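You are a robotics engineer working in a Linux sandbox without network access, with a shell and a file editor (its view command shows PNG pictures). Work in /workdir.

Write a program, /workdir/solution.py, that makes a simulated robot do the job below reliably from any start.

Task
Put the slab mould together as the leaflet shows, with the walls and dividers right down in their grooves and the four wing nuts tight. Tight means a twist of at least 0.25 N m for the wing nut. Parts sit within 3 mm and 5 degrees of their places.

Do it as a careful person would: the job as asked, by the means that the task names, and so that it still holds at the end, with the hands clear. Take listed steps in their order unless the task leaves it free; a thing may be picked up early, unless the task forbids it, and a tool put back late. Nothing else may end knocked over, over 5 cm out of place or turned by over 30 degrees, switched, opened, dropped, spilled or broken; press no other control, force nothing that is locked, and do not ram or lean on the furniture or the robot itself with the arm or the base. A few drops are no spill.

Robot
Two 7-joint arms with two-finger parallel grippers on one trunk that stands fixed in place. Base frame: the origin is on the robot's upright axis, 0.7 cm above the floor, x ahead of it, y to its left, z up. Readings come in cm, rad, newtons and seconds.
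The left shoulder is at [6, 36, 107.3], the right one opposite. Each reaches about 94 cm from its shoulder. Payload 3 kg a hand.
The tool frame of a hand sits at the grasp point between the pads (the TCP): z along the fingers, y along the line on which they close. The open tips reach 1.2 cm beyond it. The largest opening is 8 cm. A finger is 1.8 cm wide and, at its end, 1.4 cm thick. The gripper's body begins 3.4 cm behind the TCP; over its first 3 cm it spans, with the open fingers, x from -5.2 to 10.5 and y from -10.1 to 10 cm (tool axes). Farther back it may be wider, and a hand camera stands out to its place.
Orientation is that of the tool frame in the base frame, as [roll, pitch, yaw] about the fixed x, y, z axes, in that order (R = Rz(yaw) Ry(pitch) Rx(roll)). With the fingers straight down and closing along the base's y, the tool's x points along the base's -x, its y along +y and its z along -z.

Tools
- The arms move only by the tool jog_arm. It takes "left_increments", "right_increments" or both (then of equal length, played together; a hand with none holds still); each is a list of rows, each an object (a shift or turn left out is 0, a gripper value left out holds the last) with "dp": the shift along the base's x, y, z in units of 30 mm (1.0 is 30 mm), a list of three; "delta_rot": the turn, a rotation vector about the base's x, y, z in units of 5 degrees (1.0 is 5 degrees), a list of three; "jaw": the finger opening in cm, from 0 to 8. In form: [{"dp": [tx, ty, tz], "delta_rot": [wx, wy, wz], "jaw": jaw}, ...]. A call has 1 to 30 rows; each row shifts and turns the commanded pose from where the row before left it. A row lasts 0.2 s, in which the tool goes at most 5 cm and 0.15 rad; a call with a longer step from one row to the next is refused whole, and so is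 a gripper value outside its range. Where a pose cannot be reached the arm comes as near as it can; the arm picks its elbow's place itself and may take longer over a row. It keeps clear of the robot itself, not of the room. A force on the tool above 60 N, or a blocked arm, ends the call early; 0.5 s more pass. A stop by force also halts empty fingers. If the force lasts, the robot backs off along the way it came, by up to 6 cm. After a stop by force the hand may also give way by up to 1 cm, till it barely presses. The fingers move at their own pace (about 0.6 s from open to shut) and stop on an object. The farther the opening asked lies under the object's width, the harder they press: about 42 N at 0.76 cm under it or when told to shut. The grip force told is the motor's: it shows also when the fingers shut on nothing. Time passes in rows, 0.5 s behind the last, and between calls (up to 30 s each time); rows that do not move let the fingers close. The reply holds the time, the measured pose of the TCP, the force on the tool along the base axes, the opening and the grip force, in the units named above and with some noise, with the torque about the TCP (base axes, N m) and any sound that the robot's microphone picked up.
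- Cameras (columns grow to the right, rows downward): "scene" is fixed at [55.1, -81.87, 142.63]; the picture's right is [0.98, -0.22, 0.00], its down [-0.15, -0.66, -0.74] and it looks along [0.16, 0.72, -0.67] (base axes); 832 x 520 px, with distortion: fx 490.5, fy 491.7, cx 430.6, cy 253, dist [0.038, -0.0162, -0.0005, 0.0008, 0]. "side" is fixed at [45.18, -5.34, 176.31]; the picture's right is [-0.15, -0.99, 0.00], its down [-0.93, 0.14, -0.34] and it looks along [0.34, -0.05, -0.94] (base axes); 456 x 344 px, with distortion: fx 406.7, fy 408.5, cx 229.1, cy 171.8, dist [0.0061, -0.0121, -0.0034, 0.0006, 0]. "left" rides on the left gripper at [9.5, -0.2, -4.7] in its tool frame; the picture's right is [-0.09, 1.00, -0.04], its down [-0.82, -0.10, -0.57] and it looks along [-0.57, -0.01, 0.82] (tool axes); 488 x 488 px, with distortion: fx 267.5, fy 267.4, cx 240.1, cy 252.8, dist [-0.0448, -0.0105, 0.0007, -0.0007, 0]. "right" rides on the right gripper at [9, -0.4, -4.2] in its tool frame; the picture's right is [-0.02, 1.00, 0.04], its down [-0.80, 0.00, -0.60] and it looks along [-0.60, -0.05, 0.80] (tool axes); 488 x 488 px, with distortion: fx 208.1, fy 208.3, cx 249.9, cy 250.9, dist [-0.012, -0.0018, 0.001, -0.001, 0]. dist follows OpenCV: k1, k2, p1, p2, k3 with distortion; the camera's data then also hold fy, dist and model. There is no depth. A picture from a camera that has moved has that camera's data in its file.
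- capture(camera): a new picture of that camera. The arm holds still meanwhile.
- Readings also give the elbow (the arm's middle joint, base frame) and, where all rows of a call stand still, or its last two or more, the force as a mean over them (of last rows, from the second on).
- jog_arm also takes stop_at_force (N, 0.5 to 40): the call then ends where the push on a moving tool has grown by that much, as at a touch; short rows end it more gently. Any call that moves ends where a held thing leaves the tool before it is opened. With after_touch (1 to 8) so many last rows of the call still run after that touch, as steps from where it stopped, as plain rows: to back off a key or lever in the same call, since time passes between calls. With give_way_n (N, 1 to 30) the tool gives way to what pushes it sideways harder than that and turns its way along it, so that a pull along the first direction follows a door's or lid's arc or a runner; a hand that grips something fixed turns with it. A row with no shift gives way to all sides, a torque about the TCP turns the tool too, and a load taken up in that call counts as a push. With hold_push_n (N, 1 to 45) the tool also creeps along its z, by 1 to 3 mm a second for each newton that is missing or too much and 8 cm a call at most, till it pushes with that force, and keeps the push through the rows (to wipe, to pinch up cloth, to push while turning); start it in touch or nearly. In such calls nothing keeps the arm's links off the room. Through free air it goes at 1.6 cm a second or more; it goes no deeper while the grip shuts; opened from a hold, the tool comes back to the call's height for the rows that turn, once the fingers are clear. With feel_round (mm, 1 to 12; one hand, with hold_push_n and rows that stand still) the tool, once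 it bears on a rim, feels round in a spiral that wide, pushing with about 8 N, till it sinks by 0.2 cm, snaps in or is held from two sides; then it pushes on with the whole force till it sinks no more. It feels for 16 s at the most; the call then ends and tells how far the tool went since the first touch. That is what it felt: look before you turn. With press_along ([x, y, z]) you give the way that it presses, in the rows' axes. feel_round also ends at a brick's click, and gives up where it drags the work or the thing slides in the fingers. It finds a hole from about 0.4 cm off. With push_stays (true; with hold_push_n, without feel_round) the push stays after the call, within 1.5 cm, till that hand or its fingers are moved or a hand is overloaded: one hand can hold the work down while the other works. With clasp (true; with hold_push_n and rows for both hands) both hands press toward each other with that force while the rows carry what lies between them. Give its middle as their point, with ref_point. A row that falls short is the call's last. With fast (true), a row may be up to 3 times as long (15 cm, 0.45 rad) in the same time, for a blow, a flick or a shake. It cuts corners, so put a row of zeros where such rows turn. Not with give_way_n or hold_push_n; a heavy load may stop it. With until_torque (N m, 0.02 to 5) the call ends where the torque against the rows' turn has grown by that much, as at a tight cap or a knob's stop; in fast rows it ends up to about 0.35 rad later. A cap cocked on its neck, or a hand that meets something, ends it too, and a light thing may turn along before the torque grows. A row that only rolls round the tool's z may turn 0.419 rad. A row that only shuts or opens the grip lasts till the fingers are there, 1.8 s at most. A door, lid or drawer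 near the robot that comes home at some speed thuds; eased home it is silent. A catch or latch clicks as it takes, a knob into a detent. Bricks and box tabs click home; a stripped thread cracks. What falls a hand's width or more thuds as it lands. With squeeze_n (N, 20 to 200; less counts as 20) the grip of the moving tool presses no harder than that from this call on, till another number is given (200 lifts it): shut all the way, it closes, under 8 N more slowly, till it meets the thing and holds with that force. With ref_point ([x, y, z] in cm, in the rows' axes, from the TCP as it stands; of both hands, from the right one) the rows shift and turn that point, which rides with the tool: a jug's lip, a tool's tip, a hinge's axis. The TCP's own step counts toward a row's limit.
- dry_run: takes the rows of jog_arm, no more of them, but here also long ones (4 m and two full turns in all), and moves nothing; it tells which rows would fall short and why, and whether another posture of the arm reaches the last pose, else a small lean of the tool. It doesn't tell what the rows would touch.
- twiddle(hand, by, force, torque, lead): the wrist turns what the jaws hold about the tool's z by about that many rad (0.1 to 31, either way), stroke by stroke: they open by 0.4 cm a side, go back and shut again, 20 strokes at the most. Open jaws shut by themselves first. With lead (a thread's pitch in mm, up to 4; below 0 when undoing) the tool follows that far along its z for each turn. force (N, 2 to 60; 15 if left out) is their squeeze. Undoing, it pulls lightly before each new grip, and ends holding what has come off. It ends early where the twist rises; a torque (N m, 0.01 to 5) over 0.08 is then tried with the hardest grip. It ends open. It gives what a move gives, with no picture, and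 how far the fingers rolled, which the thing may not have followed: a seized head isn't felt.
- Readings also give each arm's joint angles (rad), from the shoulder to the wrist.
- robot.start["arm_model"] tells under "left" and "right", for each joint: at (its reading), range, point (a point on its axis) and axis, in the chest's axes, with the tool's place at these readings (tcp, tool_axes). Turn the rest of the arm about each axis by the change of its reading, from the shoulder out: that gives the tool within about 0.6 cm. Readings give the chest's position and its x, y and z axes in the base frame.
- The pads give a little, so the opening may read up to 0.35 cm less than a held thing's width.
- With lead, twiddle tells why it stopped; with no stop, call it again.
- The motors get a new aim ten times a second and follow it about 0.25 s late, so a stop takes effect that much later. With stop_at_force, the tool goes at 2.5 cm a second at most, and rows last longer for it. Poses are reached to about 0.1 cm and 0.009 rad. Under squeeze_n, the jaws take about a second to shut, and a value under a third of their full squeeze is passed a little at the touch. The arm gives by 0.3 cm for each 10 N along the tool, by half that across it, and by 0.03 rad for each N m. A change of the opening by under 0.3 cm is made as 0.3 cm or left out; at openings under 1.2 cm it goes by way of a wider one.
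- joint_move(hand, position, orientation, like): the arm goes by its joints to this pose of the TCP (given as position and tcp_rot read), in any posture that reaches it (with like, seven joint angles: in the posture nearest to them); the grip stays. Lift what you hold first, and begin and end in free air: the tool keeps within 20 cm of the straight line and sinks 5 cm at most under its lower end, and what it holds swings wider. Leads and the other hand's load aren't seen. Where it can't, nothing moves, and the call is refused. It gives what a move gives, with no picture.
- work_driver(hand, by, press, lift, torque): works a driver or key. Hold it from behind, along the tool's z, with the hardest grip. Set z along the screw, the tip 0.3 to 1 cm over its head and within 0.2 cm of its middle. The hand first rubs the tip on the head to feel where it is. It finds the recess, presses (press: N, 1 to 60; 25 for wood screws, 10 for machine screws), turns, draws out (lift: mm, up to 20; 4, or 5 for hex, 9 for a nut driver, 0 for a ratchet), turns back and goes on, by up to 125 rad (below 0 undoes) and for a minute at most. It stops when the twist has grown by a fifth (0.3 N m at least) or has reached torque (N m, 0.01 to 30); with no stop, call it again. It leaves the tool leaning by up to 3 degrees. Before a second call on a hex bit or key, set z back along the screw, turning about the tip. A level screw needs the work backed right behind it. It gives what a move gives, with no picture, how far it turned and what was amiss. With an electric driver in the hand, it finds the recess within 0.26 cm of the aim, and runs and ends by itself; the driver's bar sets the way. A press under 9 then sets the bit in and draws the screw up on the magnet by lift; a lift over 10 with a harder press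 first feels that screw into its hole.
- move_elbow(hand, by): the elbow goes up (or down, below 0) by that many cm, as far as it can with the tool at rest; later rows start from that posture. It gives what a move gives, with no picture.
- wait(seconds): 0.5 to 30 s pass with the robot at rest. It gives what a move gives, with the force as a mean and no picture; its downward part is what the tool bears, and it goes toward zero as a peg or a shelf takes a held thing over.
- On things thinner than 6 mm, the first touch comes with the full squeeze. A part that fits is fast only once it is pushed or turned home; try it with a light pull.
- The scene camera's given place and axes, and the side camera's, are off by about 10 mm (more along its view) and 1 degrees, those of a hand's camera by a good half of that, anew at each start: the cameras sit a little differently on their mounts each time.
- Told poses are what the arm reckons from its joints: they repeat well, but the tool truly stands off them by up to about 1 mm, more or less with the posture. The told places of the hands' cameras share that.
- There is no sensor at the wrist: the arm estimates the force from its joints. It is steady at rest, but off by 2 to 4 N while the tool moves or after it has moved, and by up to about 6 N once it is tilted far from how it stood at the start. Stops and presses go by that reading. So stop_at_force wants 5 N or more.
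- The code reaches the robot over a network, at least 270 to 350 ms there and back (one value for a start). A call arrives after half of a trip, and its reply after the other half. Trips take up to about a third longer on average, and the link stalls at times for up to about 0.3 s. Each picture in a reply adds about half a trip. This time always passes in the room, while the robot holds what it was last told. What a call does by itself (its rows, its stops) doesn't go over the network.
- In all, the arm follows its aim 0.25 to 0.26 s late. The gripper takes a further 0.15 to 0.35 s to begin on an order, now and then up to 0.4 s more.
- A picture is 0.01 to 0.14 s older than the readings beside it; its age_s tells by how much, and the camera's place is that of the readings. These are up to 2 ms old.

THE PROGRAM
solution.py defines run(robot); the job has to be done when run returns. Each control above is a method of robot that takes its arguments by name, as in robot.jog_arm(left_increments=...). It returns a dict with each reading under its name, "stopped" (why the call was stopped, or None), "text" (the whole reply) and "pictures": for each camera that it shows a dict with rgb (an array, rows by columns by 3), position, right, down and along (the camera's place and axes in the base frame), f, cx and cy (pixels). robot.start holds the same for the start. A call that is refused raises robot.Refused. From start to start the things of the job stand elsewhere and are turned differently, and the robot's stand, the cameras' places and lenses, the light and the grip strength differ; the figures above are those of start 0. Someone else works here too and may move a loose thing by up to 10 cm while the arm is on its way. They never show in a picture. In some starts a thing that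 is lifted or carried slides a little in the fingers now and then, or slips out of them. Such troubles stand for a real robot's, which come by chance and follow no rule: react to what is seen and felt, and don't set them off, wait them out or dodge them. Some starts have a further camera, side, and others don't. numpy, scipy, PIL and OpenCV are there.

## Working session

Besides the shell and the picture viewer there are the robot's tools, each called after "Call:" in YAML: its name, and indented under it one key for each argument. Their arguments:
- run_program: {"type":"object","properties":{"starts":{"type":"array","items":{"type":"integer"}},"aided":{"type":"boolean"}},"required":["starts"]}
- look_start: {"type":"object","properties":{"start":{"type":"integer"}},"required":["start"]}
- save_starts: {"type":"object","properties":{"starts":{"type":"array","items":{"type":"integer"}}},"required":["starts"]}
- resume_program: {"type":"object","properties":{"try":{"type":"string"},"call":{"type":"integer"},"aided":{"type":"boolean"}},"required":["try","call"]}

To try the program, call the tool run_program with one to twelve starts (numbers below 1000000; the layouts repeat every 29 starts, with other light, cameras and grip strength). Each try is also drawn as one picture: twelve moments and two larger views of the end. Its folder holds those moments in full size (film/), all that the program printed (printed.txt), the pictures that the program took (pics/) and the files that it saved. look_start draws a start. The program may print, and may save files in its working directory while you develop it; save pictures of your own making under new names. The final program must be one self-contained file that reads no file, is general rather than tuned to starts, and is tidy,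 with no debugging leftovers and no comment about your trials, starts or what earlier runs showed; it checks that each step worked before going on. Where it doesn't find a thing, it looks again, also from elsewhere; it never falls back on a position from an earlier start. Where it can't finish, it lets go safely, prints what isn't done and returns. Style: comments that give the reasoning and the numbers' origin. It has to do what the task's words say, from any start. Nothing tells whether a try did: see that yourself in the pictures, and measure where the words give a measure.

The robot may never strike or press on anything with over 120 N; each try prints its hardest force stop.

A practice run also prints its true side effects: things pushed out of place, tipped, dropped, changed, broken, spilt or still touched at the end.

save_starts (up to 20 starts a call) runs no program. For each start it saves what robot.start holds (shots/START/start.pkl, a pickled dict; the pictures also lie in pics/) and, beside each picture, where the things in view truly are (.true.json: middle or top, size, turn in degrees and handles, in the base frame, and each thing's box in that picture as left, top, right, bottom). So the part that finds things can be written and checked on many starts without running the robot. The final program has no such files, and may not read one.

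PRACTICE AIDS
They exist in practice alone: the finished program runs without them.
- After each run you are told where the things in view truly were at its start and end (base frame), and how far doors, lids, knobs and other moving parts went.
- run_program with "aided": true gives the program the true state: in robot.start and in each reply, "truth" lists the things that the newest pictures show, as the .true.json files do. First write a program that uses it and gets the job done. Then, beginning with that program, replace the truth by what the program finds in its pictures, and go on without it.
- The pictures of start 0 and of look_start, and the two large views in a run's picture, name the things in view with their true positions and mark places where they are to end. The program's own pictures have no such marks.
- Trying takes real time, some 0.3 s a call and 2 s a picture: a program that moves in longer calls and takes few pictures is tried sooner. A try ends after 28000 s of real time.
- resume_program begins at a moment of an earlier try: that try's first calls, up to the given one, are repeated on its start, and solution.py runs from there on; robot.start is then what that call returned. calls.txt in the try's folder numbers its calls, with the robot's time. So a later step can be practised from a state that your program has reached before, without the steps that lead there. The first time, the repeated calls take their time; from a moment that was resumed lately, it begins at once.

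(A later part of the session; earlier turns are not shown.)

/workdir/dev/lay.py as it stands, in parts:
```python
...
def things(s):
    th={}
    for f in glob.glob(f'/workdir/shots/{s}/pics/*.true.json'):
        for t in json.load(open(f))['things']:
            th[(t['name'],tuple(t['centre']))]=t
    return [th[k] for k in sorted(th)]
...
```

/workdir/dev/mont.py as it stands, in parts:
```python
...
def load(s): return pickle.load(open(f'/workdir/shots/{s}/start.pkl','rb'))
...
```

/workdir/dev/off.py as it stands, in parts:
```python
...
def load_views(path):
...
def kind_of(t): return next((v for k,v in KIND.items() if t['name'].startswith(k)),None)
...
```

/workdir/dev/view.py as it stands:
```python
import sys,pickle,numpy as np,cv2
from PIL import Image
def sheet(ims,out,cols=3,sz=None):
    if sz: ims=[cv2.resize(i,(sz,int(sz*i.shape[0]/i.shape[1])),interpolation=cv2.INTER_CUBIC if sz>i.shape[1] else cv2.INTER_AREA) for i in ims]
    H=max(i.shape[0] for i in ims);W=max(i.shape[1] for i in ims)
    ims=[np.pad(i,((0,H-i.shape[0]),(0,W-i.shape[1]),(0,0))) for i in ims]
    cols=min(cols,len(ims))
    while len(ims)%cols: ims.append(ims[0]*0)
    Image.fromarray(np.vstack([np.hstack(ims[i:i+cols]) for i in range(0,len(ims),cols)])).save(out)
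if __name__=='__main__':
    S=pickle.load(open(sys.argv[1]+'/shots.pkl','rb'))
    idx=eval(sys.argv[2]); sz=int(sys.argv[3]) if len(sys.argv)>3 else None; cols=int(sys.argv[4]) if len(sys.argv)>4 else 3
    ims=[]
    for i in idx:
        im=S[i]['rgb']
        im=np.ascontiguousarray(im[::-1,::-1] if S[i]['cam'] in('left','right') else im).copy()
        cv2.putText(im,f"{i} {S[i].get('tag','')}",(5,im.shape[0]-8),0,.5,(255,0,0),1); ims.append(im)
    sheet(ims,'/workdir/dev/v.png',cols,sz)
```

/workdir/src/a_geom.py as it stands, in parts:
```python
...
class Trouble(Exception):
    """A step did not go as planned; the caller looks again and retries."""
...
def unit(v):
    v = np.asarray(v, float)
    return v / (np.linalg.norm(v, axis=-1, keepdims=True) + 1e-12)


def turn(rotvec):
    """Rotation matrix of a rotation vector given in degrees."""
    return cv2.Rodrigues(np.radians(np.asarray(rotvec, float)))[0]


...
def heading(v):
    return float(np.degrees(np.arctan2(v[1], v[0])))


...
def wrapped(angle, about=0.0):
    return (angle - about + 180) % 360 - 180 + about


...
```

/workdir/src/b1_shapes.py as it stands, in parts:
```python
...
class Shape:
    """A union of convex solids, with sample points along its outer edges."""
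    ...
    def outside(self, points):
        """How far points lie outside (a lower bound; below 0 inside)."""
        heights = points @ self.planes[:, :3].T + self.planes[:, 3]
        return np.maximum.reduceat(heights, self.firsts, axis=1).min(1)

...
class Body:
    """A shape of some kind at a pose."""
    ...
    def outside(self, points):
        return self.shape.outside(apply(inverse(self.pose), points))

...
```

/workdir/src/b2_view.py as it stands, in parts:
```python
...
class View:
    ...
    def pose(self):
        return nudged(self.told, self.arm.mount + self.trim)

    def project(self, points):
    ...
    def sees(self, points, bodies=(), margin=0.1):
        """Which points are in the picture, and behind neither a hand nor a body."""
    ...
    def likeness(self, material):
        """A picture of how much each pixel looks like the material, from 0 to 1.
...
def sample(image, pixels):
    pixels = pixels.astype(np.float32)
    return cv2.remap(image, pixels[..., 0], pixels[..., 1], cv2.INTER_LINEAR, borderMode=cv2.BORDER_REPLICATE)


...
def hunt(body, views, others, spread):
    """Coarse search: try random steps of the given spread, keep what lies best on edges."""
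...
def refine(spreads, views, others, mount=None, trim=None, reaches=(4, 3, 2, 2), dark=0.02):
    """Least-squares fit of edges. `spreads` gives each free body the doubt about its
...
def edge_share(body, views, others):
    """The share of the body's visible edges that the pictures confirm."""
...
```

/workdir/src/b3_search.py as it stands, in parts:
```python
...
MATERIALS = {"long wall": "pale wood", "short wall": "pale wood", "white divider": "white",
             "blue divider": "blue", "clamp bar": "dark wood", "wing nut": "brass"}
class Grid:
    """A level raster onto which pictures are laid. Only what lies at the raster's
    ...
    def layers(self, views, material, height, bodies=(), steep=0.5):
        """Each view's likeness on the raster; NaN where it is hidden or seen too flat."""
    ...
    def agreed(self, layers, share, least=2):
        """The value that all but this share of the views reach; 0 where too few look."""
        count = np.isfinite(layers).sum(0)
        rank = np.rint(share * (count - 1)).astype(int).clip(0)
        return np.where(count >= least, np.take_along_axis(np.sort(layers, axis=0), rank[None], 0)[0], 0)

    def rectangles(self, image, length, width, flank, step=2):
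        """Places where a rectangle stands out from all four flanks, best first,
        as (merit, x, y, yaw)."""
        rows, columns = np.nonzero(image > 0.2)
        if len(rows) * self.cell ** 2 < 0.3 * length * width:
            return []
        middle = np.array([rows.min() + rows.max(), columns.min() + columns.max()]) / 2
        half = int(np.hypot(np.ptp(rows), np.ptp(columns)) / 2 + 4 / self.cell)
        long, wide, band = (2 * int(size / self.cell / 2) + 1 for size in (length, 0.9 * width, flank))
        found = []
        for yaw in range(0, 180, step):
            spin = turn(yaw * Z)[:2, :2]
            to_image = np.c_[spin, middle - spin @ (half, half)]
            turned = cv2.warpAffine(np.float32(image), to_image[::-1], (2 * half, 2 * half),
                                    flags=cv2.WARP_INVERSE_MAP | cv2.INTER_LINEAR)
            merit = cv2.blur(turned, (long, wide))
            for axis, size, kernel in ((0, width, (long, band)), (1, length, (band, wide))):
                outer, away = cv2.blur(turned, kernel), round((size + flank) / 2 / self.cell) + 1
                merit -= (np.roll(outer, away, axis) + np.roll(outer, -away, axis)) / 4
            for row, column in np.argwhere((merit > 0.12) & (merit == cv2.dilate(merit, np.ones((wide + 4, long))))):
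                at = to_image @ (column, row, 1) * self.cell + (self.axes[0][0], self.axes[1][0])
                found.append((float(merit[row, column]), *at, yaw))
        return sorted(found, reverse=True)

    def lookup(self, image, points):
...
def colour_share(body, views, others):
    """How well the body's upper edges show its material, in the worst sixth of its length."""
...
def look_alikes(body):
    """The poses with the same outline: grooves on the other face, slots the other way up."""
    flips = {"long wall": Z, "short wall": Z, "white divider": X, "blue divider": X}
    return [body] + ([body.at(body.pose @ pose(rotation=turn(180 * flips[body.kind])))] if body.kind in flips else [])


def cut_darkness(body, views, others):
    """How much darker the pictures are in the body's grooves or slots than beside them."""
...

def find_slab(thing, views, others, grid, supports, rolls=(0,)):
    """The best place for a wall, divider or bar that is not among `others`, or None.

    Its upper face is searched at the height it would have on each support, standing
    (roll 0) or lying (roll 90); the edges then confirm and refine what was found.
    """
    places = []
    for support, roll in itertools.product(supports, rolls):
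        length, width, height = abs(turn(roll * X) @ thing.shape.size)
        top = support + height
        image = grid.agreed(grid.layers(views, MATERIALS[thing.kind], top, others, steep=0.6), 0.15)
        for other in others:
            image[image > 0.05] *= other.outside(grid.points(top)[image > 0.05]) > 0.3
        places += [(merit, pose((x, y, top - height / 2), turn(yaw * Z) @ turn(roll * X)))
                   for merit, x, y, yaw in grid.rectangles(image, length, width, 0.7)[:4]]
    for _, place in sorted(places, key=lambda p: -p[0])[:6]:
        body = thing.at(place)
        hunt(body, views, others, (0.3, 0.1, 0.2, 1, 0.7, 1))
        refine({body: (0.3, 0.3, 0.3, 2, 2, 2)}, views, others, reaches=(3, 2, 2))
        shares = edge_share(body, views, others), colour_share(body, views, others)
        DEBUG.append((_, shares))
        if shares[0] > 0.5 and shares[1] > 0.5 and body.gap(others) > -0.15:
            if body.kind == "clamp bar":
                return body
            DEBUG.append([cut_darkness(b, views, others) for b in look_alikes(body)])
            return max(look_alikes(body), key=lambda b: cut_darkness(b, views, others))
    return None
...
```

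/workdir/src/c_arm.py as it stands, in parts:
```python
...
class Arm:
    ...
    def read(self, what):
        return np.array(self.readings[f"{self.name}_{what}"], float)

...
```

```bash
cd /workdir && python3 - <<'E'
p='/workdir/src/b3_search.py'; s=open(p).read()
i=s.index('def find_slab(')
s=s[:i]+'''class Bench:
    """The table: its height, outline and bare places, and what borders on it."""

    def __init__(self, views, base):
        self.height = base.corners[:, 2].min()
        self.grid = Grid((80, 0), (40, 85), 0.5)
        cells = self.grid.points(self.height)
        self.bare = self.grid.agreed(self.grid.layers(views, "table", self.height, steep=0.3), 0.8, least=1) > 0.5
        labels, _ = ndimage.label(ndimage.binary_opening(self.bare, iterations=3))
        patches = np.flatnonzero(np.bincount(labels.ravel())[1:] > 400) + 1
        if not len(patches):
            raise Trouble("the table is not in view")
        top = cells[np.isin(labels, patches)][:, :2]
        hull = ConvexHull(top)
        self.outline = hull.equations
        # The table stands in a corner: a wall of the room rises at its left end.
        lengths = np.linalg.norm(np.diff(top[hull.simplices], axis=1)[:, 0], axis=1)
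        axes = turn(heading(-self.outline[np.argmax(lengths * (self.outline[:, 0] < -0.9))]) * Z)
        left = (top @ axes[:2, 1]).max()
        self.fixtures = [Body("room", Shape([box(400, (left - 1.5, left + 50), 400)], spacing=500), pose(rotation=axes))]
        # The leaflet is the one broad white thing behind the base; it stands about 30 high.
        paper = self.grid.agreed(self.grid.layers(views, "white", self.height, steep=0.3), 0.5, least=1) > 0.3
        paper &= ~self.bare & (self.inside(cells) > 0) & ((cells - base.centre) @ axes[:, 0] > 13)
        paper &= abs((cells - base.centre) @ axes[:, 1]) < 30
        self.paper = paper
        paper = ndimage.binary_opening(ndimage.binary_closing(paper, iterations=3), iterations=4)
        if paper.any():
            labels, _ = ndimage.label(paper)
            foot = cells[labels == np.bincount(labels[paper]).argmax()][:, :2]
            corners = cv2.boxPoints(cv2.minAreaRect(np.float32(foot)))
            self.fixtures.append(Body("leaflet", Shape([[(*c, z) for c in corners for z in (0, 30)]], spacing=2),
                                      pose(self.height * Z)))

    def inside(self, points):
        """How far points lie within the table's outline."""
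        return -(points[..., :2] @ self.outline[:, :2].T + self.outline[:, 2]).max(-1)


def unexplained(grid, views, material, height, others, bench):
    """Where nearly all views show the material, over the table and off known things."""
    image = grid.agreed(grid.layers(views, material, height, others, steep=0.55), 0.15)
    points = grid.points(height)[image > 0.05]
    image[image > 0.05] *= np.all([bench.inside(points) > -1] + [b.outside(points) > 0.3 for b in others], axis=0)
    return image


def find_slab(thing, views, others, bench, grid, supports, rolls=(0,)):
    """The best place for a wall, divider or bar that is not among `others`, or None.

    Its upper face is searched at the height it would have on each support, standing
    (roll 0) or lying (roll 90); the edges then confirm and refine what was found.
    """
    places = []
    for support, roll in itertools.product(supports, rolls):
        length, width, height = abs(turn(roll * X) @ thing.shape.size)
        image = unexplained(grid, views, MATERIALS[thing.kind], support + height, others, bench)
        places += [(merit, pose((x, y, support + height / 2), turn(yaw * Z) @ turn(roll * X)))
                   for merit, x, y, yaw in grid.rectangles(image, length, width, 0.7)]
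    for _, place in sorted(places, key=lambda p: -p[0])[:10]:
        body = thing.at(place)
        level = abs(place[2, :3])   # it may turn about the upright only
        hunt(body, views, others, (0.3, 0.15, 0.15, *level))
        refine({body: (0.3, 0.3, 0.3, *2 * level)}, views, others, reaches=(3, 2, 2))
        shares = edge_share(body, views, others), colour_share(body, views, others)
        DEBUG.append((_, shares))
        if shares[0] > 0.4 and shares[1] > 0.6 and body.gap(others) > -0.15:
            if body.kind != "clamp bar":
                DEBUG.append([cut_darkness(b, views, others) for b in look_alikes(body)])
                body = max(look_alikes(body), key=lambda b: cut_darkness(b, views, others))
                refine({body: (0.3, 0.3, 0.3, *2 * level)}, views, others, reaches=(2, 2))
            return body
    return None


def find_nut(thing, views, others, bench, grid, supports):
    """The most distinct nut that is not among `others`, or None."""
    spots = []
    for support in supports:
        image = ndimage.gaussian_filter(unexplained(grid, views, "brass", support + 0.8, others, bench), 0.6 / grid.cell)
        peaks = (image > 0.15) & (image == ndimage.maximum_filter(image, round(3 / grid.cell)))
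        spots += zip(image[peaks], grid.points(support + 0.8)[peaks])
    for _, spot in sorted(spots, key=lambda s: -s[0])[:6]:
        nut, merit = fit_nut(thing, spot, views, others)
        DEBUG.append((_, merit))
        if merit > 0.0 and nut.gap(others) > -0.3:
            return nut
    return None


def fit_nut(thing, spot, views, others):
    """The nut near a spot, and how well it fits. Glints make edges on brass unreliable,
    so the pose is the one whose outline sinks best into the brass of all views."""
    around = spot + np.array(box(2.0, 2.0, (0, 0.8)))
    depths = []
    for view in views:
        if unit(view.pose[:3, 3] - spot)[2] > 0.4 and view.sees(around, others).all():
            brass = view.likeness("brass") > 0.5
            pixel = np.linalg.norm(np.diff(view.project(spot + np.outer((0, 1), view.pose[:3, 0])), axis=0))
            depth = ndimage.distance_transform_edt(brass) - ndimage.distance_transform_edt(~brass) + 0.5 - brass
            depths.append((view, np.float32(ndimage.gaussian_filter(depth, 0.7) / pixel), pixel))
    if len(depths) < 2:
        return thing, -1.0
    depths = sorted(depths, key=lambda d: -d[2])[:6]

    def poses(states):
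        """A state is x, y, z, yaw, the tip about the wings' line and the roll about the bore."""
        return Rotation.from_euler("ZXZ", states[:, 3:], degrees=True).as_matrix(), states[:, :3]

    def merits(states):
        rotations, places = poses(states)
        points = np.einsum("sij,pj->spi", rotations, thing.shape.corners) + places[:, None]
        sunk = np.array([sample(depth, view.project(points)) for view, depth, _ in depths])
        return 1 - np.log1p(((0.25 - sunk).clip(0) / 0.2) ** 2).mean((0, 2))

    random, results = np.random.default_rng(0), []
    for tip, roll in ((0, 0), (90, 12)):
        states = np.array([(*spot, yaw, tip, 0) for yaw in range(0, 360, 10)])
        for width in (1, 0.6, 0.4, 0.25, 0.15, 0.1, 0.05):
            jumps = random.normal(size=(600, 6)) * (0.3, 0.3, 0.4, 15, 0, roll) * width
            states = np.vstack([states, states[random.integers(len(states), size=600)] + jumps])
            states = states[np.argsort(-merits(states))[:15]]
        results.append((merits(states[:1])[0], pose(states[0, :3], poses(states[:1])[0][0])))
    DEBUG.append([r[0] for r in results] + [len(depths)])
    merit, place = max(results, key=lambda r: r[0])
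    return thing.at(place), merit
DEBUG=[]
'''
s=s.replace('''        return sorted(found, reverse=True)
''','''        best = []
        for place in sorted(found, reverse=True):
            if len(best) < 5 and all(np.hypot(place[1] - b[1], place[2] - b[2]) > 1.2 for b in best):
                best.append(place)
        return best
''')
open(p,'w').write(s)
E
cat > /tmp/t.py <<'E'
exec(open('/workdir/dev/off.py').read())
cal=pickle.load(open('/tmp/cal.pkl','rb')); ims=[]
for s in eval(sys.argv[1]):
    V,arms=load_views(f'runs/010_start{s}')
    for h in arms: arms[h].mount,T,sc,arms[h].white=cal[s,h]
    known=[Body('base',Shape(SOLIDS['base'],sc),T)]
    t=time.time(); bench=Bench(V,known[0]); z=bench.height; known+=bench.fixtures
    c=bench.grid.points(z+1); im=np.dstack([bench.paper*255,bench.bare*160,(bench.inside(c)>0)*90]).astype('uint8')
    for f in bench.fixtures: im[abs(f.outside(c.reshape(-1,3)).reshape(c.shape[:2]))<.3]=255
    ims.append(np.ascontiguousarray(im[::-1,::-1]))
    vs=[v for v in V if v.tag=='survey']
    g=Grid((72,0),(30,68),.25); worst=[]
    for kind in ('long wall','short wall','white divider','blue divider','clamp bar','wing nut','wing nut'):
        for i in range(2):
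            DEBUG.clear()
            b=(find_nut if kind=='wing nut' else find_slab)(Body(kind,Shape(SOLIDS[kind],sc),None),vs,known,bench,g,(z,z+1.4))
            if b is None: print(s,kind,'NONE',np.hstack([np.hstack(d) for d in DEBUG]).round(2) if DEBUG else ''); continue
            known.append(b)
            tt=min([x for x in things(s) if kind_of(x)==kind],key=lambda x:np.linalg.norm(x['centre']-b.centre))
            if kind!='wing nut': worst.append([DEBUG[0][0],*DEBUG[0][1],-np.linalg.norm(b.centre-tt['centre'])])
            if kind=='wing nut' or np.linalg.norm(b.centre-tt['centre'])>.25 or len(DEBUG)>2: print(s,kind[:7],(b.centre-tt['centre']).round(2),'yaw %.1f'%wrapped(heading(b.pose[:3,0])-tt['yaw'],90),round(np.degrees(b.pose[2,0])),round(b.pose[2,2]),tt['tilt'],np.hstack([np.hstack(d) for d in DEBUG]).round(2))
    print(s,'worst',np.min(worst,0),'%.1fs'%(time.time()-t))
sheet(ims,'dev/v.png',3,500)
E
python3 /tmp/t.py 0,1,3,4,6,7,10,12,13,14,16,25
```

```text
0 white divider NONE [0.48 0.16 0.23 0.46 0.17 0.31 0.45 0.16 0.15 0.44 0.19 0.45 0.44 0.19 0.49 0.4  0.16 0.44 0.4  0.18 0.36 0.39 0.16 0.23 0.39 0.18 0.12 0.37 0.14 0.11]
0 white divider NONE [0.48 0.16 0.23 0.46 0.17 0.31 0.45 0.16 0.15 0.44 0.19 0.45 0.44 0.19 0.49 0.4  0.16 0.44 0.4  0.18 0.36 0.39 0.16 0.23 0.39 0.18 0.12 0.37 0.14 0.11]
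0 wing nu [ 0.05 -0.02 -0.01] yaw 0.9 23 0 90 [0.6  0.7  4.   0.75 0.7 ]
0 wing nu [ 0.03 -0.02  0.11] yaw 1.8 0 1 0 [0.61 0.28 5.   0.58 0.61]
0 wing nu [0.06 0.01 0.03] yaw 182.1 0 1 0 [0.56 0.37 6.   0.55 0.56]
0 wing nu [ 0.06 -0.01  0.15] yaw -1.3 0 1 0 [0.6  0.44 6.   0.49 0.6 ]
0 worst [ 0.37   0.608  0.933 -0.117] 16.4s
1 white divider NONE [0.45 0.13 0.13 0.45 0.13 0.51 0.45 0.15 0.51 0.45 0.14 0.12 0.42 0.17 0.45 0.37 0.16 0.35 0.37 0.14 0.2  0.37 0.13 0.05 0.37 0.15 0.49 0.37 0.16 0.49]
1 white divider NONE [0.45 0.13 0.13 0.45 0.13 0.51 0.45 0.15 0.51 0.45 0.14 0.12 0.42 0.17 0.45 0.37 0.16 0.35 0.37 0.14 0.2  0.37 0.13 0.05 0.37 0.15 0.49 0.37 0.16 0.49]
1 wing nu [ 0.16  0.04 -0.1 ] yaw -3.3 1 0 90 [0.25 0.46 5.   0.53 0.46]
1 wing nu [ 0.03  0.1  -0.1 ] yaw 180.5 0 1 0 [0.39 0.16 5.   0.46 0.39]
1 wing nu [ 0.12  0.06 -0.19] yaw 1.1 0 1 0 [0.35 0.16 6.   0.44 0.35]
1 wing nu [ 0.16  0.05 -0.24] yaw 179.6 0 1 0 [0.46 0.31 6.   0.43 0.46]
1 worst [ 0.383  0.525  0.929 -0.154] 13.6s
3 white divider NONE [0.45 0.17 0.11 0.44 0.12 0.4  0.44 0.14 0.13 0.43 0.12 0.56 0.42 0.03 0.62 0.4  0.12 0.41 0.38 0.09 0.18 0.38 0.09 0.35 0.38 0.11 0.37 0.37 0.06 0.14]
3 white divider NONE [0.45 0.17 0.11 0.44 0.12 0.4  0.44 0.14 0.13 0.43 0.12 0.56 0.42 0.03 0.62 0.4  0.12 0.41 0.38 0.09 0.18 0.38 0.09 0.35 0.38 0.11 0.37 0.37 0.06 0.14]
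3 wing nu [-0.1  -0.02 -0.  ] yaw 0.6 1 0 90 [0.46 0.63 4.   0.66 0.63]
3 wing nu [-0.1  0.  -0. ] yaw -1.5 -1 0 90 [0.52 0.59 6.   0.57 0.59]
3 wing nu [-0.12 -0.02  0.05] yaw 0.6 0 1 0 [0.6  0.3  4.   0.53 0.6 ]
3 wing nu [-0.07 -0.08  0.04] yaw 0.1 0 1 0 [0.57 0.3  6.   0.48 0.57]
3 worst [ 0.466  0.622  0.876 -0.228] 15.0s
4 short w [ 0.1   0.05 -0.24] yaw 0.4 0 1 0 [ 0.57  0.63  0.96 -0.07  2.11]
4 short w [ 0.12  0.04 -0.22] yaw 0.3 0 1 0 [ 0.53  0.82  1.    1.38 -0.07]
4 white divider NONE [0.45 0.11 0.16 0.43 0.15 0.51 0.43 0.15 0.46 0.43 0.13 0.23 0.41 0.17 0.45 0.39 0.21 0.52 0.38 0.05 0.53 0.37 0.15 0.06 0.37 0.13 0.14 0.37 0.12 0.31]
4 white divider NONE [0.45 0.11 0.16 0.43 0.15 0.51 0.43 0.15 0.46 0.43 0.13 0.23 0.41 0.17 0.45 0.39 0.21 0.52 0.38 0.05 0.53 0.37 0.15 0.06 0.37 0.13 0.14 0.37 0.12 0.31]
4 wing nu [-0.    0.16 -0.22] yaw -4.2 -27 0 90 [0.36 0.61 5.   0.74 0.61]
4 wing nu [ 0.08  0.15 -0.18] yaw 0.5 1 0 90 [0.5  0.67 5.   0.7  0.67]
4 wing nu [ 0.08  0.2  -0.11] yaw -0.7 9 0 90 [0.38 0.58 6.   0.57 0.58]
4 wing nu [ 0.02  0.1  -0.2 ] yaw 180.9 0 1 0 [0.5  0.27 6.   0.57 0.5 ]
4 worst [ 0.308  0.613  0.889 -0.266] 14.0s
6 white divider NONE [0.49 0.19 0.13 0.44 0.17 0.29 0.44 0.04 0.55 0.42 0.13 0.19 0.42 0.14 0.26 0.41 0.05 0.59 0.37 0.08 0.36 0.37 0.07 0.4  0.37 0.06 0.56 0.37 0.08 0.57]
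6 white divider NONE [0.49 0.19 0.13 0.44 0.17 0.29 0.44 0.04 0.55 0.42 0.13 0.19 0.42 0.14 0.26 0.41 0.05 0.59 0.37 0.08 0.36 0.37 0.07 0.4  0.37 0.06 0.56 0.37 0.08 0.57]
6 wing nu [-0.   -0.1   0.08] yaw 3.5 -14 0 80 [0.36 0.57 5.   0.72 0.57]
6 wing nu [ 0.03 -0.09  0.1 ] yaw -2.7 -2 0 90 [0.42 0.57 5.   0.6  0.57]
6 wing nu [ 0.06 -0.08  0.13] yaw 0.6 4 0 90 [0.45 0.6  6.   0.56 0.6 ]
6 wing nu [-0.01 -0.04 -0.02] yaw -0.8 0 1 0 [0.5  0.28 6.   0.45 0.5 ]
6 worst [ 0.4    0.698  0.802 -0.202] 16.2s
7 white divider NONE [0.46 0.16 0.27 0.46 0.16 0.37 0.46 0.17 0.46 0.46 0.16 0.43 0.46 0.15 0.23 0.39 0.14 0.18 0.37 0.13 0.33 0.36 0.15 0.22 0.34 0.08 0.28 0.34 0.07 0.33]
7 white divider NONE [0.46 0.16 0.27 0.46 0.16 0.37 0.46 0.17 0.46 0.46 0.16 0.43 0.46 0.15 0.23 0.39 0.14 0.18 0.37 0.13 0.33 0.36 0.15 0.22 0.34 0.08 0.28 0.34 0.07 0.33]
7 wing nu [-0.05  0.04 -0.15] yaw -3.7 -27 0 89 [0.4  0.66 5.   0.73 0.66]
7 wing nu [ 0.07  0.04 -0.11] yaw -1.0 4 0 90 [0.33 0.55 5.   0.61 0.55]
7 wing nu [ 0.15  0.07 -0.2 ] yaw 177.9 0 1 0 [0.46 0.17 5.   0.53 0.46]
7 wing nu [ 0.05  0.01 -0.28] yaw 179.4 0 1 0 [0.47 0.11 5.   0.52 0.47]
7 worst [ 0.408  0.632  0.79  -0.221] 15.6s
10 short w [ 0.02 -0.23  0.19] yaw 0.4 0 1 0 [ 0.57  0.78  1.    1.43 -0.02]
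10 white divider NONE [0.44 0.14 0.31 0.44 0.14 0.45 0.44 0.16 0.54 0.44 0.16 0.51 0.43 0.14 0.23 0.39 0.15 0.2  0.39 0.15 0.34 0.39 0.17 0.6  0.39 0.15 0.4  0.38 0.14 0.3 ]
10 white divider NONE [0.44 0.14 0.31 0.44 0.14 0.45 0.44 0.16 0.54 0.44 0.16 0.51 0.43 0.14 0.23 0.39 0.15 0.2  0.39 0.15 0.34 0.39 0.17 0.6  0.39 0.15 0.4  0.38 0.14 0.3 ]
10 wing nu [ 0.05 -0.09  0.12] yaw -0.4 -10 0 90 [0.53 0.62 6.   0.77 0.62]
10 wing nu [-0.05 -0.1   0.04] yaw -5.7 -10 0 90 [0.39 0.44 6.   0.57 0.44]
10 wing nu [ 0.04 -0.21  0.04] yaw 0.8 0 1 0 [0.35 0.2  5.   0.45 0.35]
10 wing nu [ 0.01 -0.15 -0.05] yaw 181.6 0 1 0 [0.35 0.18 4.   0.45 0.35]
10 worst [ 0.367  0.554  0.835 -0.304] 14.3s
12 white divider NONE [0.49 0.13 0.4  0.42 0.11 0.61 0.42 0.11 0.39 0.42 0.05 0.72 0.42 0.13 0.48 0.42 0.15 0.47 0.41 0.09 0.5  0.41 0.14 0.33 0.39 0.06 0.68 0.38 0.04 0.54]
12 white divider NONE [0.49 0.13 0.4  0.42 0.11 0.61 0.42 0.11 0.39 0.42 0.05 0.72 0.42 0.13 0.48 0.42 0.15 0.47 0.41 0.09 0.5  0.41 0.14 0.33 0.39 0.06 0.68 0.38 0.04 0.54]
12 wing nu [-0.01 -0.05 -0.07] yaw 0.0 10 0 90 [0.54 0.64 4.   0.58 0.64]
12 wing nu [ 0.12 -0.01 -0.07] yaw 179.6 0 1 0 [0.55 0.46 3.   0.53 0.55]
12 wing nu [-0.02 -0.   -0.01] yaw 4.3 9 0 90 [0.57 0.62 4.   0.52 0.62]
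12 wing nu [ 0.06  0.02 -0.07] yaw 177.7 0 1 0 [0.49 0.25 5.   0.5  0.49]
12 worst [ 0.386  0.684  0.894 -0.18 ] 15.8s
13 white divider NONE [0.43 0.05 0.72 0.42 0.04 0.65 0.42 0.14 0.3  0.4  0.15 0.04 0.4  0.11 0.21 0.38 0.05 0.52 0.38 0.05 0.52 0.37 0.12 0.07 0.37 0.06 0.5  0.37 0.05 0.1 ]
13 white divider NONE [0.43 0.05 0.72 0.42 0.04 0.65 0.42 0.14 0.3  0.4  0.15 0.04 0.4  0.11 0.21 0.38 0.05 0.52 0.38 0.05 0.52 0.37 0.12 0.07 0.37 0.06 0.5  0.37 0.05 0.1 ]
13 wing nu [ 0.07 -0.14 -0.08] yaw 0.2 18 0 93 [0.47 0.76 6.   0.8  0.76]
13 wing nu [ 0.1  -0.11 -0.08] yaw -0.5 5 0 90 [0.65 0.79 6.   0.78 0.79]
13 wing nu [ 0.07 -0.03 -0.04] yaw 2.8 0 1 0 [0.64 0.32 5.   0.61 0.64]
13 wing nu [ 0.05 -0.08 -0.06] yaw 2.1 0 1 0 [0.66 0.35 6.   0.61 0.66]
13 worst [ 0.425  0.466  0.767 -0.187] 15.1s
14 white divider NONE [0.47 0.16 0.25 0.45 0.16 0.34 0.4  0.06 0.53 0.4  0.13 0.24 0.39 0.04 0.54 0.39 0.18 0.2  0.38 0.06 0.7  0.37 0.15 0.25 0.35 0.07 0.43 0.35 0.07 0.57]
14 white divider NONE [0.47 0.16 0.25 0.45 0.16 0.34 0.4  0.06 0.53 0.4  0.13 0.24 0.39 0.04 0.54 0.39 0.18 0.2  0.38 0.06 0.7  0.37 0.15 0.25 0.35 0.07 0.43 0.35 0.07 0.57]
14 wing nu [-0.09 -0.05  0.04] yaw 3.7 20 0 90 [0.49 0.64 6.   0.74 0.64]
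14 wing nu [-0.14 -0.05  0.11] yaw 4.1 -24 0 90 [0.26 0.57 5.   0.73 0.57]
14 wing nu [-0.1  -0.06  0.05] yaw 1.6 -3 0 90 [0.39 0.46 4.   0.6  0.46]
14 wing nu [-0.11 -0.11 -0.06] yaw 179.1 0 1 0 [0.43 0.13 6.   0.5  0.43]
14 worst [ 0.307  0.723  0.785 -0.243] 14.2s
16 white divider NONE [0.51 0.14 0.35 0.46 0.13 0.53 0.43 0.04 0.58 0.42 0.15 0.36 0.42 0.13 0.18 0.41 0.03 0.44 0.4  0.04 0.49 0.39 0.16 0.35 0.39 0.16 0.36 0.39 0.17 0.31]
16 white divider NONE [0.51 0.14 0.35 0.46 0.13 0.53 0.43 0.04 0.58 0.42 0.15 0.36 0.42 0.13 0.18 0.41 0.03 0.44 0.4  0.04 0.49 0.39 0.16 0.35 0.39 0.16 0.36 0.39 0.17 0.31]
16 wing nu [ 0.03  0.1  -0.03] yaw 1.1 -6 0 90 [0.62 0.78 6.   0.8  0.78]
16 wing nu [ 0.08 -0.02 -0.05] yaw 2.7 0 0 90 [0.45 0.67 6.   0.6  0.67]
16 wing nu [ 0.02  0.14 -0.12] yaw 181.6 0 1 0 [0.54 0.28 6.   0.57 0.54]
16 wing nu [-0.03  0.07 -0.19] yaw 181.5 0 1 0 [0.43 0.19 6.   0.52 0.43]
16 worst [ 0.444  0.665  0.917 -0.243] 15.9s
25 white divider NONE [0.49 0.14 0.45 0.47 0.14 0.23 0.47 0.15 0.46 0.44 0.13 0.14 0.42 0.12 0.14 0.42 0.12 0.41 0.42 0.13 0.4  0.4  0.11 0.21 0.4  0.05 0.65 0.4  0.13 0.41]
25 white divider NONE [0.49 0.14 0.45 0.47 0.14 0.23 0.47 0.15 0.46 0.44 0.13 0.14 0.42 0.12 0.14 0.42 0.12 0.41 0.42 0.13 0.4  0.4  0.11 0.21 0.4  0.05 0.65 0.4  0.13 0.41]
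25 wing nu [-0.03 -0.09 -0.13] yaw -1.3 -5 0 90 [0.4  0.49 5.   0.57 0.49]
25 wing nu [ 0.   -0.02  0.02] yaw -1.1 6 0 90 [0.31 0.5  5.   0.53 0.5 ]
25 wing nu [ 0.01 -0.03 -0.15] yaw -1.5 0 1 0 [0.37 0.1  5.   0.49 0.37]
25 wing nu [-0.01 -0.15 -0.17] yaw 178.8 0 1 0 [0.43 0.23 6.   0.48 0.43]
25 worst [ 0.385  0.607  0.841 -0.202] 15.6s
```

View /workdir/dev/v.png

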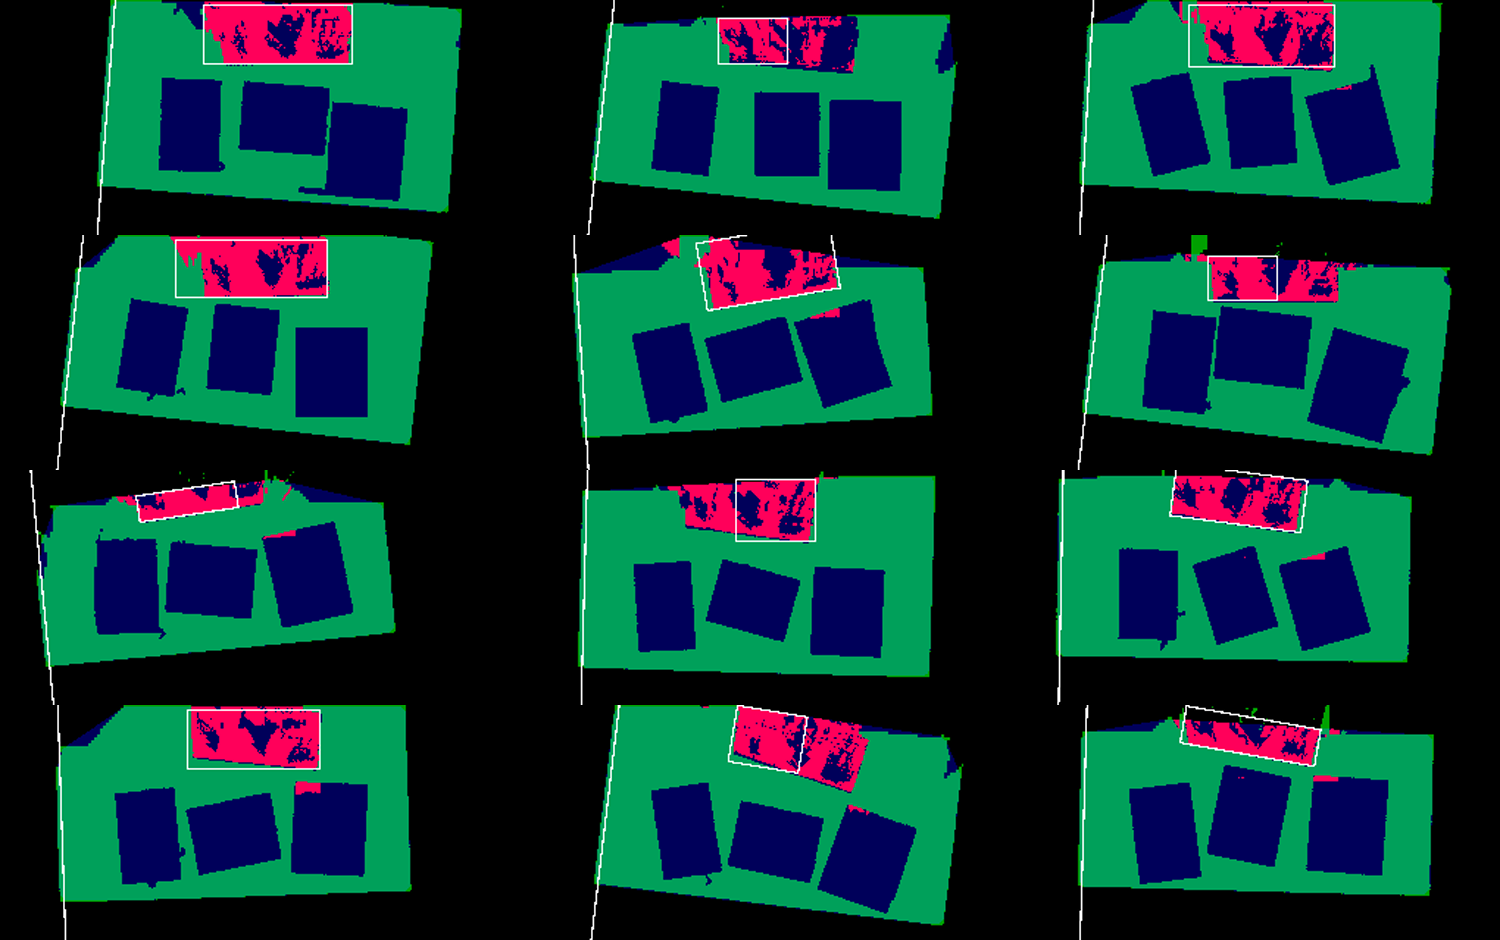

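```bash
cd /workdir && python3 - <<'E'
p='/workdir/src/b3_search.py'; s=open(p).read()
s=s.replace('''            for axis, size, kernel in ((0, width, (long, band)), (1, length, (band, wide))):
                outer, away = cv2.blur(turned, kernel), round((size + flank) / 2 / self.cell) + 1
                merit -= (np.roll(outer, away, axis) + np.roll(outer, -away, axis)) / 4
''','''            for axis, size, kernel, weight in ((0, width, (long, band), 0.6), (1, length, (band, wide), 0.4)):
                outer, away = cv2.blur(turned, kernel), round((size + flank) / 2 / self.cell) + 1
                merit -= weight * np.maximum(np.roll(outer, away, axis), np.roll(outer, -away, axis))
''')
s=s.replace('''        paper &= ~self.bare & (self.inside(cells) > 0) & ((cells - base.centre) @ axes[:, 0] > 13)
        paper &= abs((cells - base.centre) @ axes[:, 1]) < 30
        self.paper = paper
        paper = ndimage.binary_opening(ndimage.binary_closing(paper, iterations=3), iterations=4)
''','''        depth, aside, _ = np.moveaxis((cells - base.centre) @ axes, 2, 0)
        behind = (depth > ((base.corners - base.centre) @ axes[:, 0]).max()) & (abs(aside) < 30)
        behind &= ~self.bare & (self.inside(cells) > 0)
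        paper = ndimage.binary_opening(ndimage.binary_dilation(paper & behind, iterations=10, mask=behind), iterations=3)
        self.paper = paper
''').replace('''            corners = cv2.boxPoints(cv2.minAreaRect(np.float32(foot)))
''','''            corners = foot[ConvexHull(foot).vertices]
''')
open(p,'w').write(s)
E
sed -i "s/if kind=='wing nut' or np.linalg.norm(b.centre-tt\['centre'\])>.25/if np.linalg.norm(b.centre-tt['centre'])>.35/" /tmp/t.py
python3 /tmp/t.py 0,1,3,4,6,7 > /tmp/a.txt & cd /workdir; python3 /tmp/t.py 10,12,13,14,16,25; wait; cat /tmp/a.txt
```

```text
10 white divider NONE [0.32 0.03 0.63 0.29 0.06 0.48 0.28 0.06 0.36 0.28 0.05 0.46 0.28 0.05 0.52 0.27 0.06 0.37 0.27 0.08 0.48 0.27 0.07 0.43 0.27 0.06 0.33 0.27 0.05 0.32]
10 white divider NONE [0.32 0.03 0.63 0.29 0.06 0.48 0.28 0.06 0.36 0.28 0.05 0.46 0.28 0.05 0.52 0.27 0.06 0.37 0.27 0.08 0.48 0.27 0.07 0.43 0.27 0.06 0.33 0.27 0.05 0.32]
10 worst [ 0.334  0.554  0.835 -0.304] 20.6s
12 white divider NONE [0.34 0.05 0.71 0.32 0.05 0.49 0.32 0.05 0.69 0.32 0.05 0.62 0.32 0.05 0.65 0.32 0.05 0.43 0.31 0.05 0.71 0.31 0.04 0.62 0.29 0.07 0.33 0.29 0.05 0.44]
12 white divider NONE [0.34 0.05 0.71 0.32 0.05 0.49 0.32 0.05 0.69 0.32 0.05 0.62 0.32 0.05 0.65 0.32 0.05 0.43 0.31 0.05 0.71 0.31 0.04 0.62 0.29 0.07 0.33 0.29 0.05 0.44]
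12 worst [ 0.349  0.683  0.897 -0.18 ] 24.0s
13 white divider NONE [0.35 0.03 0.76 0.34 0.05 0.63 0.31 0.05 0.53 0.31 0.05 0.63 0.31 0.03 0.69 0.31 0.05 0.54 0.31 0.03 0.14 0.3  0.04 0.21 0.29 0.05 0.24 0.29 0.05 0.39]
13 white divider NONE [0.35 0.03 0.76 0.34 0.05 0.63 0.31 0.05 0.53 0.31 0.05 0.63 0.31 0.03 0.69 0.31 0.05 0.54 0.31 0.03 0.14 0.3  0.04 0.21 0.29 0.05 0.24 0.29 0.05 0.39]
13 worst [ 0.365  0.627  0.829 -0.187] 22.9s
14 white divider NONE [0.33 0.04 0.54 0.32 0.04 0.49 0.31 0.06 0.74 0.3  0.06 0.25 0.3  0.14 0.26 0.28 0.05 0.43 0.28 0.06 0.41 0.28 0.06 0.55 0.27 0.07 0.15 0.27 0.06 0.38]
14 white divider NONE [0.33 0.04 0.54 0.32 0.04 0.49 0.31 0.06 0.74 0.3  0.06 0.25 0.3  0.14 0.26 0.28 0.05 0.43 0.28 0.06 0.41 0.28 0.06 0.55 0.27 0.07 0.15 0.27 0.06 0.38]
14 worst [ 0.264  0.724  0.785 -0.243] 20.8s
16 white divider NONE [0.35 0.04 0.58 0.34 0.14 0.4  0.33 0.14 0.4  0.33 0.14 0.45 0.33 0.03 0.44 0.32 0.05 0.1  0.32 0.07 0.38 0.32 0.07 0.31 0.3  0.09 0.25 0.3  0.13 0.37]
16 white divider NONE [0.35 0.04 0.58 0.34 0.14 0.4  0.33 0.14 0.4  0.33 0.14 0.45 0.33 0.03 0.44 0.32 0.05 0.1  0.32 0.07 0.38 0.32 0.07 0.31 0.3  0.09 0.25 0.3  0.13 0.37]
16 worst [ 0.364  0.658  0.917 -0.243] 23.0s
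25 white divider NONE [0.32 0.04 0.63 0.3  0.14 0.14 0.3  0.12 0.15 0.3  0.13 0.42 0.3  0.13 0.38 0.3  0.06 0.41 0.3  0.08 0.48 0.3  0.11 0.25 0.3  0.12 0.41 0.3  0.14 0.44]
25 white divider NONE [0.32 0.04 0.63 0.3  0.14 0.14 0.3  0.12 0.15 0.3  0.13 0.42 0.3  0.13 0.38 0.3  0.06 0.41 0.3  0.08 0.48 0.3  0.11 0.25 0.3  0.12 0.41 0.3  0.14 0.44]
25 worst [ 0.347  0.607  0.841 -0.204] 22.1s
0 white divider NONE [0.35 0.04 0.59 0.33 0.05 0.59 0.33 0.07 0.37 0.33 0.07 0.41 0.31 0.05 0.5  0.3  0.07 0.31 0.3  0.07 0.54 0.3  0.07 0.46 0.3  0.07 0.37 0.29 0.07 0.26]
0 white divider NONE [0.35 0.04 0.59 0.33 0.05 0.59 0.33 0.07 0.37 0.33 0.07 0.41 0.31 0.05 0.5  0.3  0.07 0.31 0.3  0.07 0.54 0.3  0.07 0.46 0.3  0.07 0.37 0.29 0.07 0.26]
0 worst [ 0.339  0.608  0.933 -0.117] 23.9s
1 white divider NONE [0.34 0.05 0.43 0.33 0.05 0.46 0.33 0.04 0.37 0.32 0.06 0.42 0.31 0.05 0.2  0.29 0.06 0.41 0.28 0.07 0.28 0.28 0.05 0.44 0.27 0.06 0.44 0.27 0.06 0.45]
1 white divider NONE [0.34 0.05 0.43 0.33 0.05 0.46 0.33 0.04 0.37 0.32 0.06 0.42 0.31 0.05 0.2  0.29 0.06 0.41 0.28 0.07 0.28 0.28 0.05 0.44 0.27 0.06 0.44 0.27 0.06 0.45]
1 worst [ 0.331  0.526  0.929 -0.154] 20.2s
3 white divider NONE [0.34 0.04 0.56 0.34 0.05 0.74 0.32 0.05 0.4  0.32 0.04 0.57 0.32 0.11 0.45 0.31 0.09 0.17 0.3  0.08 0.42 0.3  0.06 0.12 0.3  0.09 0.45 0.3  0.08 0.32]
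3 white divider NONE [0.34 0.04 0.56 0.34 0.05 0.74 0.32 0.05 0.4  0.32 0.04 0.57 0.32 0.11 0.45 0.31 0.09 0.17 0.3  0.08 0.42 0.3  0.06 0.12 0.3  0.09 0.45 0.3  0.08 0.32]
3 worst [ 0.441  0.622  0.876 -0.228] 24.3s
4 white d [ 0.12 -0.04 -0.05] yaw 179.7 0 1 0 [0.4  0.16 0.45 0.37 0.21 0.52 0.33 0.76 0.77 1.02 0.08]
4 white divider NONE [0.4  0.16 0.45 0.37 0.21 0.52 0.31 0.04 0.61 0.3  0.05 0.51 0.3  0.05 0.36 0.3  0.21 0.52 0.29 0.05 0.48 0.28 0.03 0.72 0.26 0.09 0.29 0.26 0.1  0.29]
4 worst [ 0.279  0.163  0.447 -0.266] 18.6s
6 white divider NONE [0.36 0.04 0.58 0.33 0.06 0.46 0.32 0.06 0.61 0.32 0.04 0.72 0.31 0.05 0.55 0.3  0.07 0.25 0.3  0.07 0.55 0.3  0.07 0.48 0.3  0.06 0.58 0.29 0.06 0.35]
6 white divider NONE [0.36 0.04 0.58 0.33 0.06 0.46 0.32 0.06 0.61 0.32 0.04 0.72 0.31 0.05 0.55 0.3  0.07 0.25 0.3  0.07 0.55 0.3  0.07 0.48 0.3  0.06 0.58 0.29 0.06 0.35]
6 worst [ 0.363  0.698  0.802 -0.202] 22.2s
7 white divider NONE [0.32 0.04 0.67 0.32 0.07 0.51 0.31 0.06 0.53 0.3  0.04 0.61 0.3  0.06 0.32 0.27 0.06 0.48 0.27 0.07 0.55 0.27 0.08 0.33 0.27 0.07 0.33 0.27 0.08 0.36]
7 worst [ 0.345  0.632  0.79  -0.221] 22.1s
```

```bash
cd /workdir && cat > /tmp/t2.py <<'E'
exec(open('/workdir/dev/off.py').read())
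cal=pickle.load(open('/tmp/cal.pkl','rb')); ims=[]
for s in (0,1,10,16):
    V,arms=load_views(f'runs/010_start{s}')
    for h in arms: arms[h].mount,T,sc,arms[h].white=cal[s,h]
    known=[Body('base',Shape(SOLIDS['base'],sc),T)]
    bench=Bench(V,known[0]); z=bench.height; known+=bench.fixtures
    vs=[v for v in V if v.tag=='survey']
    g=Grid((72,0),(30,68),.25)
    im=unexplained(g,vs,'white',z+1.4+4.9*sc,known,bench)
    ims.append(np.dstack([im[::-1,::-1]*255]*3).astype('uint8'))
sheet(ims,'dev/v.png',2,800)
E
python3 /tmp/t2.py
```

```text
(no output)
```

View /workdir/dev/v.png

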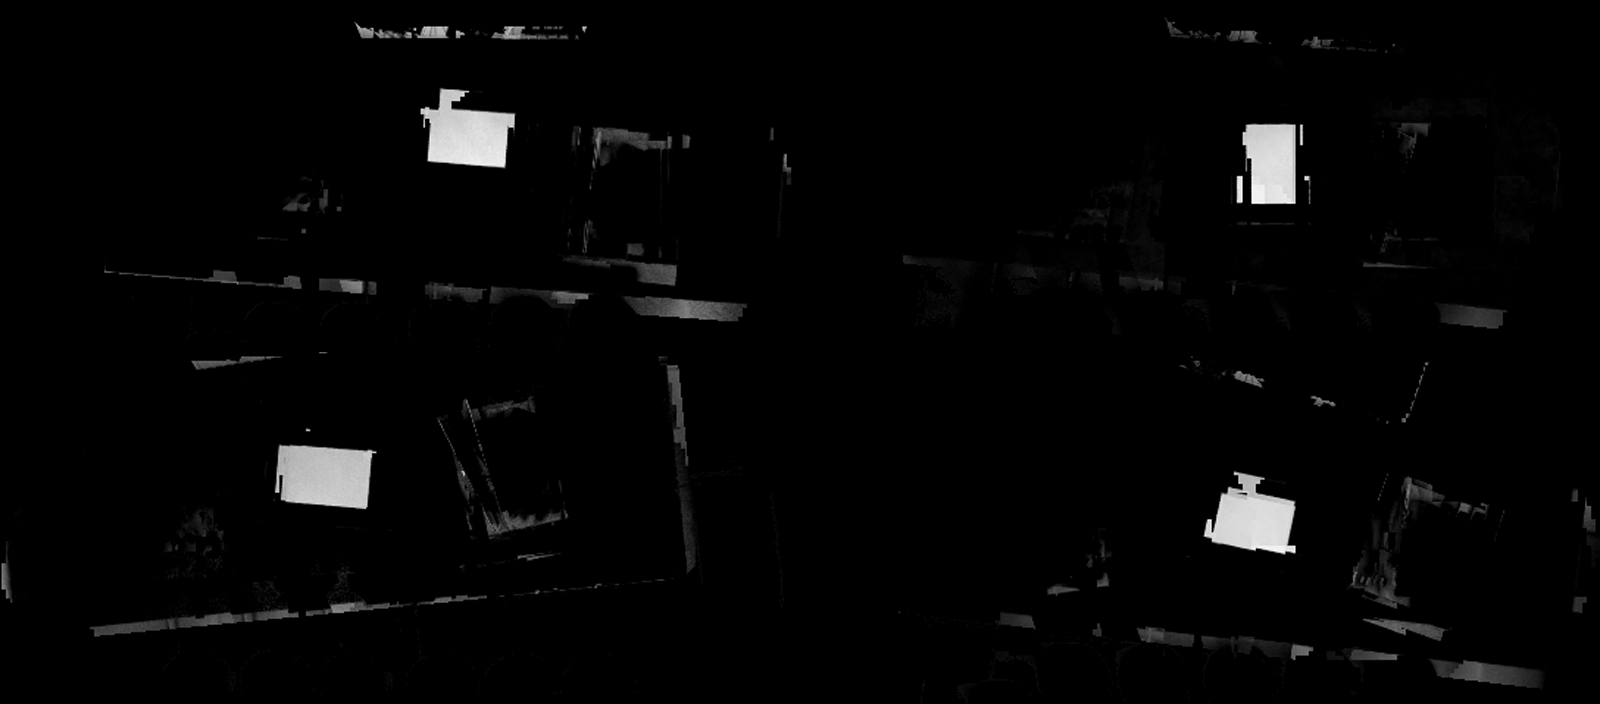

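```bash
cd /workdir && python3 - <<'E'
p='/workdir/src/b3_search.py'; s=open(p).read()
i=s.index('def unexplained('); j=s.index('def find_slab(')
s=s[:i]+'''def unexplained(grid, views, material, support, height, others, bench):
    """Where nearly all views show the material at this height over a support,
    within the table and where no known thing stands."""
    layers = grid.layers(views, material, support + height - 0.1, others, steep=0.6)
    if material in ("white", "blue"):   # a divider's top is under two cells wide: allow a cell's error
        layers = layers * 0 + ndimage.maximum_filter(np.nan_to_num(layers), (1, 3, 3))
    image = grid.agreed(layers, 0.15)
    feet = grid.points(support + 0.2)[image > 0.05]
    image[image > 0.05] *= np.all([bench.inside(feet) > 0] + [b.outside(feet) > 0.1 for b in others], axis=0)
    return image


'''+s[j:]
s=s.replace("MATERIALS[thing.kind], support + height, others","MATERIALS[thing.kind], support, height, others").replace('''"brass", support + 0.8, others''','''"brass", support, 0.9, others''')
open(p,'w').write(s)
E
sed -i "s/z+1.4+4.9\*sc/z+1.3,4.9*sc/" /tmp/t2.py; sed -i "s/z+1.4/z+1.3/" /tmp/t.py; python3 /tmp/t2.py; cp dev/v.png dev/v2.png
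export OMP_NUM_THREADS=1 OPENBLAS_NUM_THREADS=1; python3 /tmp/t.py 0,1,3,4,6,7 > /tmp/a.txt & cd /workdir; python3 /tmp/t.py 10,12,13,14,16,25; wait; cat /tmp/a.txt
```

```text
10 worst [ 0.523  0.612  0.835 -0.304] 11.4s
12 worst [ 0.389  0.684  0.885 -0.181] 12.2s
13 worst [ 0.454  0.623  0.829 -0.187] 12.1s
14 white d [0.01 0.   0.01] yaw 0.4 0 1 0 [0.45 0.54 0.29 0.43 0.83 0.95 1.05 0.05]
14 worst [ 0.364  0.54   0.294 -0.243] 11.5s
16 worst [ 0.418  0.658  0.862 -0.243] 11.5s
25 worst [ 0.447  0.713  0.841 -0.204] 12.0s
0 worst [ 0.46   0.608  0.902 -0.117] 13.0s
1 worst [ 0.411  0.53   0.8   -0.154] 10.4s
3 worst [ 0.459  0.622  0.876 -0.228] 12.2s
4 white d [ 0.07  0.03 -0.03] yaw 179.9 0 1 0 [0.37 0.14 0.15 0.35 0.74 0.66 0.83 0.06]
4 worst [ 0.369  0.136  0.147 -0.266] 11.3s
6 worst [ 0.377  0.663  0.812 -0.202] 12.7s
7 worst [ 0.467  0.615  0.79  -0.225] 12.4s
```

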